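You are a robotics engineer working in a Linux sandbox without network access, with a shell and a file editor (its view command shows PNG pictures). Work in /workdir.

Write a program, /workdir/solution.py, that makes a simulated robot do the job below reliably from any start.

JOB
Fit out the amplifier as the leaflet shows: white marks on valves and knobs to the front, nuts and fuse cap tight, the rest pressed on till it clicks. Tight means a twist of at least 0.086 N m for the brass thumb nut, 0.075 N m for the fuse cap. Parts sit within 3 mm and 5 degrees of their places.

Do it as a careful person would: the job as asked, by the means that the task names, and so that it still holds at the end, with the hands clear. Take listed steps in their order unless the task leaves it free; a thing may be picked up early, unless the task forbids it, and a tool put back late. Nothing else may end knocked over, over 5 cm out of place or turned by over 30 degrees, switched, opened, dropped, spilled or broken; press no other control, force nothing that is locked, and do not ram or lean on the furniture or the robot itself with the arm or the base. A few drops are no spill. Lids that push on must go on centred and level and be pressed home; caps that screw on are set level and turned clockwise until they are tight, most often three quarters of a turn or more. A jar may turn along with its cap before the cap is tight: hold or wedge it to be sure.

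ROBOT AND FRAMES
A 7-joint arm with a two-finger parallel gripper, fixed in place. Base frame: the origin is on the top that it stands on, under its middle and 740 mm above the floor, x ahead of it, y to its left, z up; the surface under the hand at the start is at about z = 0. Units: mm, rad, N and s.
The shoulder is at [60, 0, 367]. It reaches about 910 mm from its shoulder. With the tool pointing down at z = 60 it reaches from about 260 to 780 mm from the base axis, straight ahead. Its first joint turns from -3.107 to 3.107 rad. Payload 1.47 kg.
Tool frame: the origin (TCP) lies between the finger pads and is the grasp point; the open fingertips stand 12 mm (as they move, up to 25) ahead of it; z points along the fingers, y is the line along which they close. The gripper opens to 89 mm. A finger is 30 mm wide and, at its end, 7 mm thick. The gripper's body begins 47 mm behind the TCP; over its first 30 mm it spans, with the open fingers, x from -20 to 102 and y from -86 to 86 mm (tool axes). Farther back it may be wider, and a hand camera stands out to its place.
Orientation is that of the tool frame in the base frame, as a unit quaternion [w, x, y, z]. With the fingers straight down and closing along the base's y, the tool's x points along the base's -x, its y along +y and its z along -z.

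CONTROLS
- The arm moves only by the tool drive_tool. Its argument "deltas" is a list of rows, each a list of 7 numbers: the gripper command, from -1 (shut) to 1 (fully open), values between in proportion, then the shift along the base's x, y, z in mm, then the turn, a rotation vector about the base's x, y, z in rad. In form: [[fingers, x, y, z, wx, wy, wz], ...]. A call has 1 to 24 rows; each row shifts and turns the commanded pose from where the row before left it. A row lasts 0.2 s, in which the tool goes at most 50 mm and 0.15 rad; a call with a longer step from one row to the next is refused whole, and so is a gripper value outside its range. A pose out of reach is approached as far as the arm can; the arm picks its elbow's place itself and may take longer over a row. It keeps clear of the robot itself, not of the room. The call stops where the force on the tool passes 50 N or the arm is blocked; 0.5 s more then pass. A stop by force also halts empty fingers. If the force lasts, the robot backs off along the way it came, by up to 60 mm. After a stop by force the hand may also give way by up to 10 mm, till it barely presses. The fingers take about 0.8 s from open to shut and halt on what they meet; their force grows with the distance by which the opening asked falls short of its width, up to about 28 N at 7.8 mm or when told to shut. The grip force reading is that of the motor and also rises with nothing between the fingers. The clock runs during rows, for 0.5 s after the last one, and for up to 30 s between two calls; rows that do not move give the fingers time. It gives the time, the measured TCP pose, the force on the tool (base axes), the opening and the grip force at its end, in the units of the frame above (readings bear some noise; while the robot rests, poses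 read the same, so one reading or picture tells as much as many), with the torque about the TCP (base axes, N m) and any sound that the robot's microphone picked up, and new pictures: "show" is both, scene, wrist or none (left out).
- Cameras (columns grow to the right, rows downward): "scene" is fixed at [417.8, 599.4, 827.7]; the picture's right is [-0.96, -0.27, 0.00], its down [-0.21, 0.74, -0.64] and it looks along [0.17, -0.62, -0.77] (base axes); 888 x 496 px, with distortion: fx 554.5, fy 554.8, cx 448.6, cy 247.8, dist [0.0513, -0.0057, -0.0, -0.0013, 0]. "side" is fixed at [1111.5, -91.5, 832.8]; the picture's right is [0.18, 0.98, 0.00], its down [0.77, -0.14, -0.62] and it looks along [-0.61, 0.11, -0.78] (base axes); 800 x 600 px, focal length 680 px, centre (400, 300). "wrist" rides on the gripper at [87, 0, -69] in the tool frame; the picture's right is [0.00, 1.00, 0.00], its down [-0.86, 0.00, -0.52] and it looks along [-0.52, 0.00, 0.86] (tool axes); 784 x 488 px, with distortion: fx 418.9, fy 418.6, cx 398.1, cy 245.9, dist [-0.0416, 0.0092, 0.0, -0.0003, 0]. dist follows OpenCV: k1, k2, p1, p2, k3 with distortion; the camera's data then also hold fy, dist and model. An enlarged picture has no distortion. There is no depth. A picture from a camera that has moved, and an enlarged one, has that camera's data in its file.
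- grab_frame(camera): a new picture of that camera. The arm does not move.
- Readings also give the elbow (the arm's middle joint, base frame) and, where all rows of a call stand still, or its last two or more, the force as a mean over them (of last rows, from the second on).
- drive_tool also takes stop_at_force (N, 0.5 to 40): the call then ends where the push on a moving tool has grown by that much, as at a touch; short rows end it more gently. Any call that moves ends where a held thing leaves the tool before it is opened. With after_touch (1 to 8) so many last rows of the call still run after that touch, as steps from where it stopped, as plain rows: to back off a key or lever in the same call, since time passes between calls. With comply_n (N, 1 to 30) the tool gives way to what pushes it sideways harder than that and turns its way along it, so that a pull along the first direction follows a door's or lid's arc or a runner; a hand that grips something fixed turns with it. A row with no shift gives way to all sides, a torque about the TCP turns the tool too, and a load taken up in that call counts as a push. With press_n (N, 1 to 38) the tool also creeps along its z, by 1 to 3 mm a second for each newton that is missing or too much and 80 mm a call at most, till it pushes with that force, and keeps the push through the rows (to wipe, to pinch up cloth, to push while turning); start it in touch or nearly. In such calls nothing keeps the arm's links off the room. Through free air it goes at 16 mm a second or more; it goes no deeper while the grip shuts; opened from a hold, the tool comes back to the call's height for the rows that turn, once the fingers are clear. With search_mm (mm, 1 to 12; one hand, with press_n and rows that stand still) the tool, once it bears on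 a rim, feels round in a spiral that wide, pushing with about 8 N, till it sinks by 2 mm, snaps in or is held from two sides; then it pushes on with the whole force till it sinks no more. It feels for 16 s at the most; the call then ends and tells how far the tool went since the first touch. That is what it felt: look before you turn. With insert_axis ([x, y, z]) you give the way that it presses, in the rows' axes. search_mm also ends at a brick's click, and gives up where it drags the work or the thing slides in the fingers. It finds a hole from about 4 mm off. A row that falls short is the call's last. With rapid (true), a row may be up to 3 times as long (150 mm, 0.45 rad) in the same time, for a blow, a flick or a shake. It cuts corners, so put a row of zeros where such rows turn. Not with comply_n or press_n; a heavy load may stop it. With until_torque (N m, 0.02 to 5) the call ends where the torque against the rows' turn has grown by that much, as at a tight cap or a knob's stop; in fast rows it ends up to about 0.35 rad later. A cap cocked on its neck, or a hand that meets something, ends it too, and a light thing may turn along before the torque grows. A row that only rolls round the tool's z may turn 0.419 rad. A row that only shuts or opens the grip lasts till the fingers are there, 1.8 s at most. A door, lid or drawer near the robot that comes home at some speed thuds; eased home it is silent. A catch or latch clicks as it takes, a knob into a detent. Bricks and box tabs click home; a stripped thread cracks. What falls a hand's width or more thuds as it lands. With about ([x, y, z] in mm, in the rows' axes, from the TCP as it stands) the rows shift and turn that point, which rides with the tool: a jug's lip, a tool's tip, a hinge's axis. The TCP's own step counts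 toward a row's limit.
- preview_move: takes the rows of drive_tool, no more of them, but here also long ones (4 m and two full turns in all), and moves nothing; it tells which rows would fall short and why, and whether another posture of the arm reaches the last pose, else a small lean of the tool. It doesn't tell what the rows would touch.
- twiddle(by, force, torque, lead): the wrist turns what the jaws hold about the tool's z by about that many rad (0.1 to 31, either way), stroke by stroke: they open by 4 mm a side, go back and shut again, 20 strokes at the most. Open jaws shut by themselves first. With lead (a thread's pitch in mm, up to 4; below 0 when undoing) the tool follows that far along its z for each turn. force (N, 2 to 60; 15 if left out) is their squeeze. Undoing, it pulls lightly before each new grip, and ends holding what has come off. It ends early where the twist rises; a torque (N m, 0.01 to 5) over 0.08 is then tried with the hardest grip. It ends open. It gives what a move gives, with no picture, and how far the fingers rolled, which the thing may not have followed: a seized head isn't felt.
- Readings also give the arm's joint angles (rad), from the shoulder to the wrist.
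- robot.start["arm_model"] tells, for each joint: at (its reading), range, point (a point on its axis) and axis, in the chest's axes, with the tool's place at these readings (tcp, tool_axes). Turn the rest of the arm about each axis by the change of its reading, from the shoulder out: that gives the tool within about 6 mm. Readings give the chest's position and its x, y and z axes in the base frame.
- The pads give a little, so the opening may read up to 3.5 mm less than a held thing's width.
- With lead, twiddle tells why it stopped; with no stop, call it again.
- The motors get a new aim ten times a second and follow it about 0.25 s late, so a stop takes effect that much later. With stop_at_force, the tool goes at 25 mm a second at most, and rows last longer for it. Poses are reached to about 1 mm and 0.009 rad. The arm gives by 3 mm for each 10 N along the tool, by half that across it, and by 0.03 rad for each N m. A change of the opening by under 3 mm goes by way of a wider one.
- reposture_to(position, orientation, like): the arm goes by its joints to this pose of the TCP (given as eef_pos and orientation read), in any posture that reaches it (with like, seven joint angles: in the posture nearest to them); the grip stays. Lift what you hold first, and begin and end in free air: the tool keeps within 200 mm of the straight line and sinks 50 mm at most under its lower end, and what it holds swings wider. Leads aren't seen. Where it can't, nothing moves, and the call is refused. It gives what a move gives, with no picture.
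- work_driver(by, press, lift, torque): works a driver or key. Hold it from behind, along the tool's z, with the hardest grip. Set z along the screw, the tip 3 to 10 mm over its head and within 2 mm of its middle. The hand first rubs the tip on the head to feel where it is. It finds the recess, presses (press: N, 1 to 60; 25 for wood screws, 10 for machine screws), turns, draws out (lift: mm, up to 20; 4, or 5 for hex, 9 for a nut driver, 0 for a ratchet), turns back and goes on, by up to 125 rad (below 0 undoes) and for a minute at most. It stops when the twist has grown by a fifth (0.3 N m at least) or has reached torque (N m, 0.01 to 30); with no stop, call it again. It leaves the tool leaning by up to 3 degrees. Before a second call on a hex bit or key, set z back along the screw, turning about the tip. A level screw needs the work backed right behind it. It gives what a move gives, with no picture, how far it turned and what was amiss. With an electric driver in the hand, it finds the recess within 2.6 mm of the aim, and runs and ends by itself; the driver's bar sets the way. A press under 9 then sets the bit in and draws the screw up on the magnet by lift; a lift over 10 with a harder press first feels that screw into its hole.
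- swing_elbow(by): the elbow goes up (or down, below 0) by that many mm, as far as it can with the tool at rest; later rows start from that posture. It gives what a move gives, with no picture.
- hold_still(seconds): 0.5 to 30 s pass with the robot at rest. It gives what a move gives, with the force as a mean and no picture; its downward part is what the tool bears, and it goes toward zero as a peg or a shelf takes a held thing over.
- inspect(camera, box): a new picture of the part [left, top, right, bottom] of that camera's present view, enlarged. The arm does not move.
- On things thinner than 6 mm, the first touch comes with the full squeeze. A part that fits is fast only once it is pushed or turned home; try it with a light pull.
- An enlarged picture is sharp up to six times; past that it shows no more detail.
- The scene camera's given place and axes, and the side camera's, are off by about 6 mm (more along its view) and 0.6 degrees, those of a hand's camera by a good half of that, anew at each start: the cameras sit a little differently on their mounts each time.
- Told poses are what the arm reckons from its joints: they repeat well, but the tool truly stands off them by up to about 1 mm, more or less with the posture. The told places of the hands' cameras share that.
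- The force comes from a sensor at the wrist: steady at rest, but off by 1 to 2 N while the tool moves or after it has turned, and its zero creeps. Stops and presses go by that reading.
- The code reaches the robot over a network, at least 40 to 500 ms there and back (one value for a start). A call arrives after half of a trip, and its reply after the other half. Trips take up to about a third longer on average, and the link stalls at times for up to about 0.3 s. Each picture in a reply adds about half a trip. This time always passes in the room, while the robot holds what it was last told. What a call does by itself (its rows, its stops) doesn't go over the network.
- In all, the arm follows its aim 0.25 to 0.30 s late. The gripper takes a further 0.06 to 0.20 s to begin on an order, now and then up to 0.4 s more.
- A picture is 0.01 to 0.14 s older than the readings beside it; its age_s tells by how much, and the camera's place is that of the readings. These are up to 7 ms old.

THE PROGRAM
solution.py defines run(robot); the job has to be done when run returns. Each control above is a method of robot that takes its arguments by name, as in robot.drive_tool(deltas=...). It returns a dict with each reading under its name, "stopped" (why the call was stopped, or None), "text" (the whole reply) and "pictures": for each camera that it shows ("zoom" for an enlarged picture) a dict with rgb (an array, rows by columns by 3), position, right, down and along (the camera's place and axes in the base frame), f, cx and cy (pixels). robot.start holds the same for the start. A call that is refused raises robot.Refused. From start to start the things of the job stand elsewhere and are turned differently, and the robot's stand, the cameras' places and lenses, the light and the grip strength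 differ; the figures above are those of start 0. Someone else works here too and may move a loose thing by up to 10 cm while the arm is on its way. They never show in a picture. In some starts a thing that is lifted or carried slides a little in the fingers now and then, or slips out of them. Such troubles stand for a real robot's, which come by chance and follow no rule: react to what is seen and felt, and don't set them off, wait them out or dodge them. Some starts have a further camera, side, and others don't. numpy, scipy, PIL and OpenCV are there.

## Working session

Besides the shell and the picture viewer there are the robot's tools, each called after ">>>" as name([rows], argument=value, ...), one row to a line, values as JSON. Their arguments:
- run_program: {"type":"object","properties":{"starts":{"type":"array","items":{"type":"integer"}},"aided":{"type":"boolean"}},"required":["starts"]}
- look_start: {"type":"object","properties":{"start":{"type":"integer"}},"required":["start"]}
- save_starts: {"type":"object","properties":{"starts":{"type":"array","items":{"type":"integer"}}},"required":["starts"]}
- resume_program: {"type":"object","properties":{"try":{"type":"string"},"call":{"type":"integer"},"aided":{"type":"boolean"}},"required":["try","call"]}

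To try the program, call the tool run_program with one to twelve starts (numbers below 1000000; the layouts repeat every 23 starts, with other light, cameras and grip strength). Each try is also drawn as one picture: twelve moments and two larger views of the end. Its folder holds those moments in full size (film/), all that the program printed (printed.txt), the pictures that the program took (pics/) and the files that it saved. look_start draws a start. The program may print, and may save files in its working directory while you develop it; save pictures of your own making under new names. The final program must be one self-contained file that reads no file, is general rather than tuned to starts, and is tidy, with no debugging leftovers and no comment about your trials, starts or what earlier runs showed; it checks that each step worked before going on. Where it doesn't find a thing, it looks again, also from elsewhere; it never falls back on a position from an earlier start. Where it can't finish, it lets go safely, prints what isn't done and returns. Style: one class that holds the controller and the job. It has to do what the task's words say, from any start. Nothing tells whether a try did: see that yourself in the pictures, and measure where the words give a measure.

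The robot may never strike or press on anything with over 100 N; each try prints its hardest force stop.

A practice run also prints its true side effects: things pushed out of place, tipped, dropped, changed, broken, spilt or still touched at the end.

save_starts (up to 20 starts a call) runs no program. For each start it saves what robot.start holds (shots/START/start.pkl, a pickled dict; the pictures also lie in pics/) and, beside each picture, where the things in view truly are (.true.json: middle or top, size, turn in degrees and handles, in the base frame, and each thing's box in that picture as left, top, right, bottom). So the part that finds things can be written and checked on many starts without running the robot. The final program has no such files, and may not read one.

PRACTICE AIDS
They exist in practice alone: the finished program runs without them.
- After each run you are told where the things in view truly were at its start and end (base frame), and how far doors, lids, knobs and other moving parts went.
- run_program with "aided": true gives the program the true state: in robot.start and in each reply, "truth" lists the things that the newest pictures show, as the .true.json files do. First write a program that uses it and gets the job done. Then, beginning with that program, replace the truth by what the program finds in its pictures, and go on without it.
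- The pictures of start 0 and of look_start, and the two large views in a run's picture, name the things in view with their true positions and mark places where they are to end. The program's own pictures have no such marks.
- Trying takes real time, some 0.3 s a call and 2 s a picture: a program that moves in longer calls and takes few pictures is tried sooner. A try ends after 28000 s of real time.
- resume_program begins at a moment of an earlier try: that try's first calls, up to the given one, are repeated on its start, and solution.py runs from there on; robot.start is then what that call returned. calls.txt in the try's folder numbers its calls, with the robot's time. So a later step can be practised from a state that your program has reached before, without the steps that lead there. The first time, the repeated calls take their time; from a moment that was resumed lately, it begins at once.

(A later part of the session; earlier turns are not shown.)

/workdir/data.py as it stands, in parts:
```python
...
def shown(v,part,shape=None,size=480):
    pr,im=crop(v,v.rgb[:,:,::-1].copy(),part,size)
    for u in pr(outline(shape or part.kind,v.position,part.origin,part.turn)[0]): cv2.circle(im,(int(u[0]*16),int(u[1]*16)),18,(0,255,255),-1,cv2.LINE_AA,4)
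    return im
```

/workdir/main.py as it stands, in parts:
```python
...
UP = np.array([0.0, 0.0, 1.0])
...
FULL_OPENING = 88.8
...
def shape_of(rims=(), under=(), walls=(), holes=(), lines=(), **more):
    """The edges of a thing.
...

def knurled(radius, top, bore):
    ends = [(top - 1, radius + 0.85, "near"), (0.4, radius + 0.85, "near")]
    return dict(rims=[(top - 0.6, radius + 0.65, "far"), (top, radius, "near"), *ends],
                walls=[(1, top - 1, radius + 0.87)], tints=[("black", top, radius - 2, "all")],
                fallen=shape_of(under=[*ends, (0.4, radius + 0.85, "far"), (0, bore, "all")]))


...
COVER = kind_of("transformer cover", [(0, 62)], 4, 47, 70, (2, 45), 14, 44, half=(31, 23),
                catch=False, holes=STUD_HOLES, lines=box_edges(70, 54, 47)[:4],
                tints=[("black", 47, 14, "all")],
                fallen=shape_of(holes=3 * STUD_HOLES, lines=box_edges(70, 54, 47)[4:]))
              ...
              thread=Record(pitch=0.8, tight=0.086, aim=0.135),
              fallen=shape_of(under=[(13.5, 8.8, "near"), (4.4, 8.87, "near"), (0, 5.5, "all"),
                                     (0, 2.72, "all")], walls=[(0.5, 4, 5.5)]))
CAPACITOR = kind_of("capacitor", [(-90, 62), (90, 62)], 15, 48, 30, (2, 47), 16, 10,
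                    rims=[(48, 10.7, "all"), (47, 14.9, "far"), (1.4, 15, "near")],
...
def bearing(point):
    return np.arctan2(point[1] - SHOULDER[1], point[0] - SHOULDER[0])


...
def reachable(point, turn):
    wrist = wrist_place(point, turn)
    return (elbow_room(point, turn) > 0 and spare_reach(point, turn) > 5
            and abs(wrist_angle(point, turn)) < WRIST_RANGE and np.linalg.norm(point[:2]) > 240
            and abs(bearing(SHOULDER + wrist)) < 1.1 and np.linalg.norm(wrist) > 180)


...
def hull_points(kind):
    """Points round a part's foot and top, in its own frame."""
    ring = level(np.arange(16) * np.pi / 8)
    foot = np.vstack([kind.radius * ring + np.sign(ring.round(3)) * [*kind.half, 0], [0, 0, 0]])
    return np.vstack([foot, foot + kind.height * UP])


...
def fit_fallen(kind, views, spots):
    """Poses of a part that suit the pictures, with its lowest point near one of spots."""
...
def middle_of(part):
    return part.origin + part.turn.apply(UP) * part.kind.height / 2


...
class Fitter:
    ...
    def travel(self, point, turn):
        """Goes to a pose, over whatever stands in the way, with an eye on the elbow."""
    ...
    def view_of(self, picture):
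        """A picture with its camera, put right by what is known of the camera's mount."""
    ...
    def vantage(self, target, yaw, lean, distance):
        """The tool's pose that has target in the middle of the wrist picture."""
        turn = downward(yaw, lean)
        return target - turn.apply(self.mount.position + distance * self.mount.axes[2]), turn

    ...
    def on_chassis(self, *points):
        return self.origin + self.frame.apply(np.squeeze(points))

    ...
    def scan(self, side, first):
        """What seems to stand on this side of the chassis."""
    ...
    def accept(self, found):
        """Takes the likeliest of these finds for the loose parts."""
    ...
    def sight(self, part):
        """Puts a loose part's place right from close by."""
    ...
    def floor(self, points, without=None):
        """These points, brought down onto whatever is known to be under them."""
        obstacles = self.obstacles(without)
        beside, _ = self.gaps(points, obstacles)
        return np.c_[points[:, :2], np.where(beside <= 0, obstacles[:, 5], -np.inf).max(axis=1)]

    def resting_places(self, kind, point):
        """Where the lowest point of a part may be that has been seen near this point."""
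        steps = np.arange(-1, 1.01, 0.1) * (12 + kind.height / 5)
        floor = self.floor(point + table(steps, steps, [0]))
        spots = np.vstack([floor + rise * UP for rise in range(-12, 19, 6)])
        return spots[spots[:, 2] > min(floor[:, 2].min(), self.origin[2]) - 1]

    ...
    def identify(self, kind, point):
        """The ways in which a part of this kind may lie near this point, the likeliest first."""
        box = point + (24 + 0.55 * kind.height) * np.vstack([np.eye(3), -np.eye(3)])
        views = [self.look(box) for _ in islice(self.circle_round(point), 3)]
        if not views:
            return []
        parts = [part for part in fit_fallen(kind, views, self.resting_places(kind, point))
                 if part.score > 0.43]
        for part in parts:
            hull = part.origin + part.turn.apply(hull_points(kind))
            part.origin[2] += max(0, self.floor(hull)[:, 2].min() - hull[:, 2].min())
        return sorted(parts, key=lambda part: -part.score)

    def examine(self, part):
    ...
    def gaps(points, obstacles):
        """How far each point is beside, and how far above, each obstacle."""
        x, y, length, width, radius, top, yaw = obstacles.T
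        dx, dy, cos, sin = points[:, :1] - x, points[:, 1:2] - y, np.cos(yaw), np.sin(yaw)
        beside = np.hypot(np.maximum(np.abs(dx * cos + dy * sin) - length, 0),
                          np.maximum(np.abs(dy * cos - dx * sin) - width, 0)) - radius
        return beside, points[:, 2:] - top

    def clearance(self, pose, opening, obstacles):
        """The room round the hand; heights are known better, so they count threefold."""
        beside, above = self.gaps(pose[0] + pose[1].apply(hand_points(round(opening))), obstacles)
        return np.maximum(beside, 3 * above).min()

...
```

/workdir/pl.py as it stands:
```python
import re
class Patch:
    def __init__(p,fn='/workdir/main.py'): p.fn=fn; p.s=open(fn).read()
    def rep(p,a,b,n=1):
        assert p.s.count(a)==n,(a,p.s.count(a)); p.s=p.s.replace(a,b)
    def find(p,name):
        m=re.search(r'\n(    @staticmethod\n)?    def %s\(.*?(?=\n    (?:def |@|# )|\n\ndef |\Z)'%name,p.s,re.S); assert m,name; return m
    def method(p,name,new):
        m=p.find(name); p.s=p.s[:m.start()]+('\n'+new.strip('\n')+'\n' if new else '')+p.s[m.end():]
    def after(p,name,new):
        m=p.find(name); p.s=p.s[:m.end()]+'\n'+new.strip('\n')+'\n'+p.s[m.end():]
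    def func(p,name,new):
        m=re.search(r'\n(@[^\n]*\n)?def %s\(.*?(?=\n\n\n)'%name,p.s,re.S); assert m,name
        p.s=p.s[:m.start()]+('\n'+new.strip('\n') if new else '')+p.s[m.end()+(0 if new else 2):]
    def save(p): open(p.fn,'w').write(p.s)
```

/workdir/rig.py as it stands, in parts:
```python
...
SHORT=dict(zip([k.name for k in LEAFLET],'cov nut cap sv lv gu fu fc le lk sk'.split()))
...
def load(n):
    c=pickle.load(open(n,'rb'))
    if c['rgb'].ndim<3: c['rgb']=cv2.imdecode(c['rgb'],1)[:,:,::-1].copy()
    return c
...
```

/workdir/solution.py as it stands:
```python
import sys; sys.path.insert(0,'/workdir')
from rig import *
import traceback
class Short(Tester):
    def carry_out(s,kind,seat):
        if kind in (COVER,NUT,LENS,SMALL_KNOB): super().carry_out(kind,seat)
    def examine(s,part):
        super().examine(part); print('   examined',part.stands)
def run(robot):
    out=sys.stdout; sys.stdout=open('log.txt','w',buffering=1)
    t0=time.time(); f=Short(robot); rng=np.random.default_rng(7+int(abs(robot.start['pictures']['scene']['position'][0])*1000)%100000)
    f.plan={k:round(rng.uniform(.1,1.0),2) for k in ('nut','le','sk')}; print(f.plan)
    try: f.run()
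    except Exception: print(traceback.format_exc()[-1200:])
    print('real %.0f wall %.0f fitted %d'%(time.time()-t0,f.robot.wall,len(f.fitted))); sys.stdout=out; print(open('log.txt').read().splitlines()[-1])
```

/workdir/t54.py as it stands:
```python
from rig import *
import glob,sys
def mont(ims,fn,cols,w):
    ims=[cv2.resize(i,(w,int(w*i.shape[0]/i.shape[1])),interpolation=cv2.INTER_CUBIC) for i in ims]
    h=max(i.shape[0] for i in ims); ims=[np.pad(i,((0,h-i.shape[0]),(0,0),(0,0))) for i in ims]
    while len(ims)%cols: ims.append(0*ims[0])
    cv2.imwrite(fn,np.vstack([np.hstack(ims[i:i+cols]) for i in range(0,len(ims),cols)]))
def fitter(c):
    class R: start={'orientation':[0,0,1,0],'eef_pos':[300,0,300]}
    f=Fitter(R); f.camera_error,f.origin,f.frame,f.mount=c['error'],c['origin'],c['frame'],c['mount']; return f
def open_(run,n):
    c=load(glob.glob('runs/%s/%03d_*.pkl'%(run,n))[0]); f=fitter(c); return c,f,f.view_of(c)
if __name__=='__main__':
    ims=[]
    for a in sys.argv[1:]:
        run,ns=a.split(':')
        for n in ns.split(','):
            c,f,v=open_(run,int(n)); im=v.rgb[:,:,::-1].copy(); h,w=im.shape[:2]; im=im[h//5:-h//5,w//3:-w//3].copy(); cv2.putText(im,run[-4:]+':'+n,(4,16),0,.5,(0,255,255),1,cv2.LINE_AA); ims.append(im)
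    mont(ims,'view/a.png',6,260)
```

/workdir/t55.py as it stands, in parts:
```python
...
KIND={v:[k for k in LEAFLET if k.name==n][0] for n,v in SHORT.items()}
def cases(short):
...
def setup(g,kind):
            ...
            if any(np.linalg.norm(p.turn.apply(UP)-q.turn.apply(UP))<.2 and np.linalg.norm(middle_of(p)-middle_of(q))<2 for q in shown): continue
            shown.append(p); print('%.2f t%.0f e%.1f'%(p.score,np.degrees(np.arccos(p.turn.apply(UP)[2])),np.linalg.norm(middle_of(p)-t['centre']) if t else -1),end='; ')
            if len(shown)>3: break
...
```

View /workdir/view/a.png

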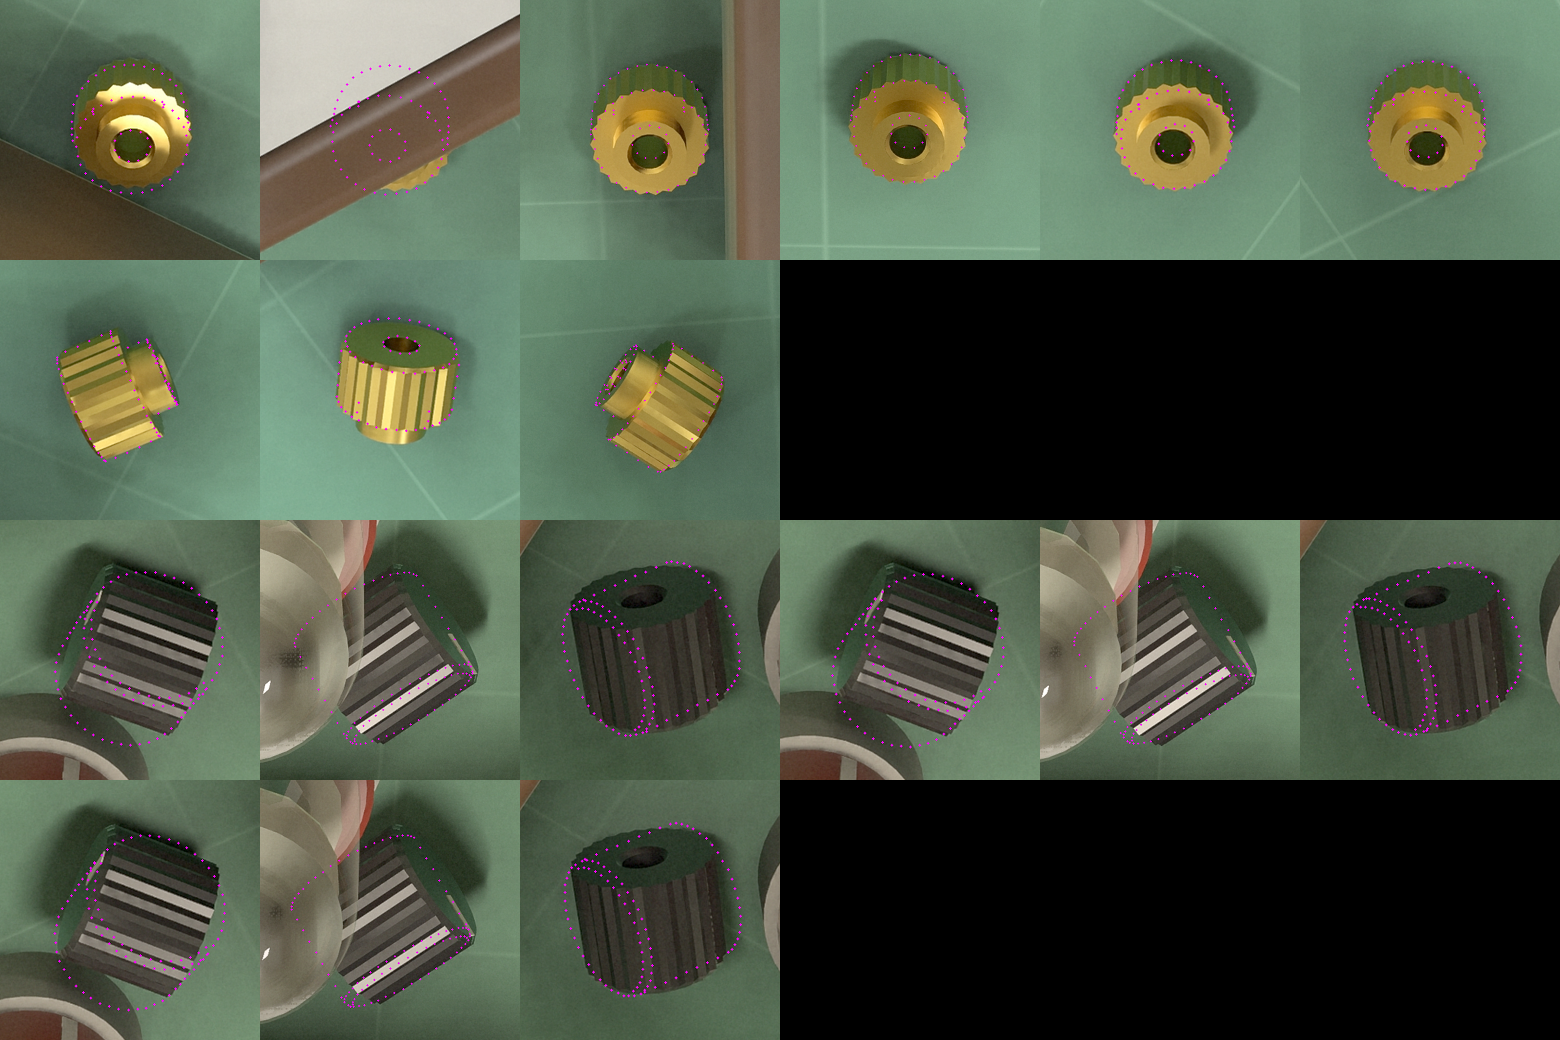

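```bash
cd /workdir; cp main.py src/main_v9.py; cat > p5.py <<'E'
from pl import *
p=Patch()
p.rep('''def knurled(radius, top, bore):
''','''def ribs(radius, low, high):
    """Lines along the knurl of a part."""
    normals = [np.array([np.cos(a), np.sin(a), 0]) for a in np.arange(12) * np.pi / 6]
    return [(radius * out + low * UP, radius * out + high * UP, out[None]) for out in normals]


def knurled(radius, top, bore):
''')
p.rep('''                fallen=shape_of(under=[*ends, (0.4, radius + 0.85, "far"), (0, bore, "all")]))
''','''                fallen=shape_of(under=[*ends, (0.4, radius + 0.85, "far"), (0, bore, "all")],
                                lines=ribs(radius + 0.6, 4, top - 4)))
''')
p.rep('''              fallen=shape_of(under=[(13.5, 8.8, "near"), (4.4, 8.87, "near"), (0, 5.5, "all"),
                                     (0, 2.72, "all")], walls=[(0.5, 4, 5.5)]))
''','''              fallen=shape_of(under=[(13.5, 8.8, "near"), (4.4, 8.7, "all"), (4.4, 5.5, "near"),
                                     (0, 5.5, "all"), (0, 2.72, "all")],
                              walls=[(0.5, 4, 5.5)], lines=ribs(8.7, 6, 12.5)))
''')
p.rep('''        parts = [part for part in fit_fallen(kind, views, self.resting_places(kind, point))
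                 if part.score > 0.43]
        for part in parts:
            hull = part.origin + part.turn.apply(hull_points(kind))
            part.origin[2] += max(0, self.floor(hull)[:, 2].min() - hull[:, 2].min())
        return sorted(parts, key=lambda part: -part.score)
''','''        parts = list(fit_fallen(kind, views, self.resting_places(kind, point)))
        for part in parts:
            hull = part.origin + part.turn.apply(hull_points(kind))
            sunk = max(0, self.floor(hull)[:, 2].min() - hull[:, 2].min())
            part.origin[2] += sunk
            part.score -= 0.04 * max(0, sunk - 1) * (abs(part.turn.apply(UP)[2]) > 0.95)
        return sorted((part for part in parts if part.score > 0.43), key=lambda part: -part.score)
''')
p.save()
E
python3 p5.py; cat > t60.py <<'E'
from t55 import *
for short in sys.argv[1].split(','):
    kind=KIND[short]; far=0
    for g in cases(short):
        f,views,point,t=setup(g,kind)
        if t is None or np.linalg.norm(t['centre']-point)>30:
            far+=1
            if far%8!=1: continue
        it=iter(views); f.look=lambda b:next(it); f.circle_round=lambda p:iter(views)
        parts=f.identify(kind,point)
        print(g[0][5:-13].replace('_start',':'),'true',t and t.get('tilt'),end=' | '); shown=[]
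        for p in parts:
            if any(np.linalg.norm(p.turn.apply(UP)-q.turn.apply(UP))<.25 for q in shown): continue
            shown.append(p); print('%.2f t%.0f e%.1f'%(p.score,np.degrees(np.arccos(p.turn.apply(UP)[2])),np.linalg.norm(middle_of(p)-t['centre']) if t else -1),end='; ')
            if len(shown)>2: break
        print(flush=True)
E
timeout 200 python3 t60.py nut > o0.txt & timeout 200 python3 t60.py sk,fc,lk > o1.txt; wait; cat o0.txt o1.txt
```

```text
030:111/034_nut true 0 | 0.76 t0 e0.9; 0.56 t174 e4.5; 
033:1001/038_nut true 0 | 0.78 t1 e0.8; 0.58 t177 e3.3; 0.51 t167 e4.6; 
033:1004/037_nut true 90 | 0.59 t89 e1.1; 0.54 t92 e4.6; 0.48 t74 e2.3; 
033:1004/064_nut true 90 | 0.65 t89 e0.9; 0.49 t91 e4.4; 
033:1004/090_nut true 90 | 0.63 t90 e0.9; 0.49 t88 e3.8; 
033:1004/099_nut true 90 | 0.62 t88 e1.0; 0.46 t87 e3.2; 
033:1004/125_nut true 90 | 0.64 t89 e1.0; 0.46 t88 e3.5; 
033:1004/145_nut true 90 | 0.63 t89 e1.1; 0.44 t87 e3.2; 
034:1004/031_nut true 0 | 0.74 t0 e1.0; 0.55 t176 e3.9; 
034:1004/040_nut true 0 | 0.76 t0 e0.6; 0.55 t177 e3.9; 
034:1004/047_nut true 0 | 1.08 t9 e1.5; 0.66 t172 e1.4; 0.59 t28 e8.4; 
034:1006/031_nut true 0 | 0.77 t1 e0.8; 0.57 t175 e3.3; 
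034:1006/040_nut true 0 | 0.74 t1 e1.4; 0.52 t178 e3.2; 
034:1008/034_nut true 90 | 0.54 t86 e1.6; 
034:1008/040_nut true 90 | 0.59 t89 e0.5; 0.45 t78 e3.2; 0.44 t75 e3.1; 
034:1008/045_nut true 0 | 0.70 t0 e1.6; 0.52 t176 e4.7; 0.44 t161 e4.6; 
034:1008/054_nut true 90 | 0.55 t90 e0.4; 0.46 t89 e3.9; 
034:1008/059_nut true 0 | 0.75 t0 e0.9; 0.55 t175 e4.0; 
034:1010/031_nut true 180 | 0.44 t26 e2.8; 
034:1010/038_nut true 0 | 0.69 t0 e0.8; 0.48 t177 e3.6; 0.44 t156 e4.4; 
034:1010/047_nut true 180 | 0.65 t179 e1.0; 0.49 t3 e1.0; 
034:1004/086_sk true 0 | 0.77 t0 e1.0; 0.63 t180 e1.0; 0.50 t20 e4.7; 
034:1006/084_sk true 90 | 
034:1006/108_sk true 90 | 
034:1006/128_sk true 90 | 0.43 t89 e0.6; 
034:1008/109_sk true 90 | 0.58 t91 e0.8; 0.54 t88 e1.7; 
034:1008/115_sk true 90 | 0.63 t85 e1.1; 0.61 t88 e1.4; 0.46 t105 e2.8; 
034:1008/120_sk true 0 | 0.68 t1 e0.2; 0.57 t180 e0.2; 
034:1010/107_sk true 180 | 0.73 t180 e0.4; 0.69 t0 e0.8; 0.47 t162 e2.4; 
034:1010/113_sk true 90 | 0.68 t91 e0.8; 0.60 t91 e1.2; 0.45 t107 e3.2; 
034:1010/118_sk true 0 | 0.72 t0 e1.3; 0.59 t180 e1.3; 
033:1006/251_fc true 90 | 0.64 t92 e1.7; 0.62 t90 e1.6; 
033:1006/257_fc true 90 | 0.72 t91 e1.2; 0.67 t90 e1.3; 0.49 t74 e2.7; 
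033:1006/263_fc true 90 | 0.59 t77 e2.4; 0.59 t94 e1.3; 0.53 t94 e1.0; 
029:23/154_lk true 180 | 0.72 t180 e1.0; 0.66 t1 e0.5; 
029:23/159_lk true 90 | 
029:23/178_lk true 90 | 0.65 t89 e1.3; 0.59 t90 e1.8; 
029:26/379_lk true 0 | 0.80 t0 e0.9; 0.67 t179 e1.4; 
029:4/272_lk true 28 | 0.71 t28 e0.9; 0.61 t153 e1.4; 
029:5/145_lk true 0 | 0.75 t1 e1.4; 0.66 t179 e1.5; 
029:7/177_lk true 180 | 0.71 t180 e0.6; 0.67 t0 e1.0; 
029:7/186_lk true 90 | 0.65 t90 e0.7; 0.62 t91 e1.1; 
029:7/193_lk true 90 | 0.63 t90 e1.3; 0.53 t91 e1.5; 
029:7/205_lk true 90 | 
029:7/269_lk true 90 | 
029:7/320_lk true 90 | 
033:1007/226_lk true 180 | 0.69 t180 e0.6; 0.66 t0 e1.0; 
033:1007/236_lk true 90 | 0.60 t90 e0.9; 0.55 t91 e1.4; 
```

```bash
cd /workdir; cat > p6.py <<'E'
from pl import *
p=Patch()
p.method('circle_round','''
    def circle_round(self, target):
        """Goes to places close over target, each on another side of it, free views first."""
        def hidden(pose):
            ray = pose[1].apply(self.mount.axes[2])
            beside, above = self.gaps(target - np.outer(range(20, 150, 8), ray), obstacles)
            return ((beside < 4) & (above < 0)).any()

        eyes, obstacles = [], self.obstacles()
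        poses = [self.vantage(target, bearing(target) + aside, lean, distance)
                 for aside, lean, distance
                 in product((0, 2.1, -2.1, 1.2, -1.2, 2.6, -2.6), (0.1, 0.4), (180, 220, 260))]
        for pose in sorted(poses, key=hidden):
            ray = pose[1].apply(self.mount.axes[2])
            if (reachable(*pose) and all(np.linalg.norm(ray - other) > 0.4 for other in eyes)
                    and self.clearance(pose, FULL_OPENING, obstacles) > 60):
                eyes.append(ray)
                self.opening = FULL_OPENING
                self.travel(*pose)
                yield
''')
p.save()
E
python3 p6.py; awk 'length>100' main.py; python3 -m pyflakes main.py 2>&1 | head; cat > t61.py <<'E'
from t55 import *
cs=[load(n) for n in sorted(glob.glob('runs/034_start1006/01[3-5]_x_scan.pkl'))]
f=fitter(cs[0]); views=[f.view_of(c) for c in cs]; f.overlook=lambda side,first:(views,f.on_chassis([260,-10,-50]))
f.accept(f.scan(1,0)); print([(SHORT[p.kind.name],round(p.score,2)) for p in f.loose])
for t in ([161,-22,-39],[-141,43,-43],[336,-100,-43],[70,-54,3],[-96,-54,0],[22,62,47],[-375,37,-43]):
    out=[]; f.travel=lambda p,R:out.append(f.frame.inv().apply(-R.apply(f.mount.axes[2])).round(2).tolist())
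    list(islice(f.circle_round(f.on_chassis(t)),3)); print(t,out)
c,f,v=open_('034_start1006',19); f.look_at=lambda *a:v
part=Record(kind=COVER,origin=f.on_chassis([-200,83,-50]),turn=f.frame,stands=True,mark_seen=False); f.sight(part); print(f.frame.inv().apply(part.origin-f.origin))
E
python3 t61.py && cp main.py solution.py && cp main.py src/main_v10.py
```

```text
python3.13: No module named pyflakes
[('cap', np.float64(0.81)), ('lk', np.float64(0.8)), ('cap', np.float64(0.8)), ('sk', np.float64(0.71)), ('lv', np.float64(0.68)), ('gu', np.float64(0.68)), ('sv', np.float64(0.58))]
[161, -22, -39] [[-0.19, -0.38, 0.9], [0.14, 0.01, 0.99], [-0.23, 0.36, 0.9]]
[-141, 43, -43] [[-0.37, -0.21, 0.9], [0.12, -0.07, 0.99], [0.01, 0.43, 0.9]]
[336, -100, -43] [[0.02, -0.43, 0.9], [0.36, 0.23, 0.9], [-0.38, 0.2, 0.9]]
[70, -54, 3] [[-0.25, -0.35, 0.9], [0.43, -0.04, 0.9], [-0.18, 0.39, 0.9]]
[-96, -54, 0] [[-0.33, -0.28, 0.9], [0.4, -0.14, 0.9], [-0.07, 0.42, 0.9]]
[22, 62, 47] [[-0.34, -0.27, 0.9], [0.4, -0.15, 0.9], [-0.06, 0.42, 0.9]]
[-375, 37, -43] [[-0.4, -0.15, 0.9], [-0.0, -0.14, 0.99]]
[-199.52   82.83  -50.  ]
```

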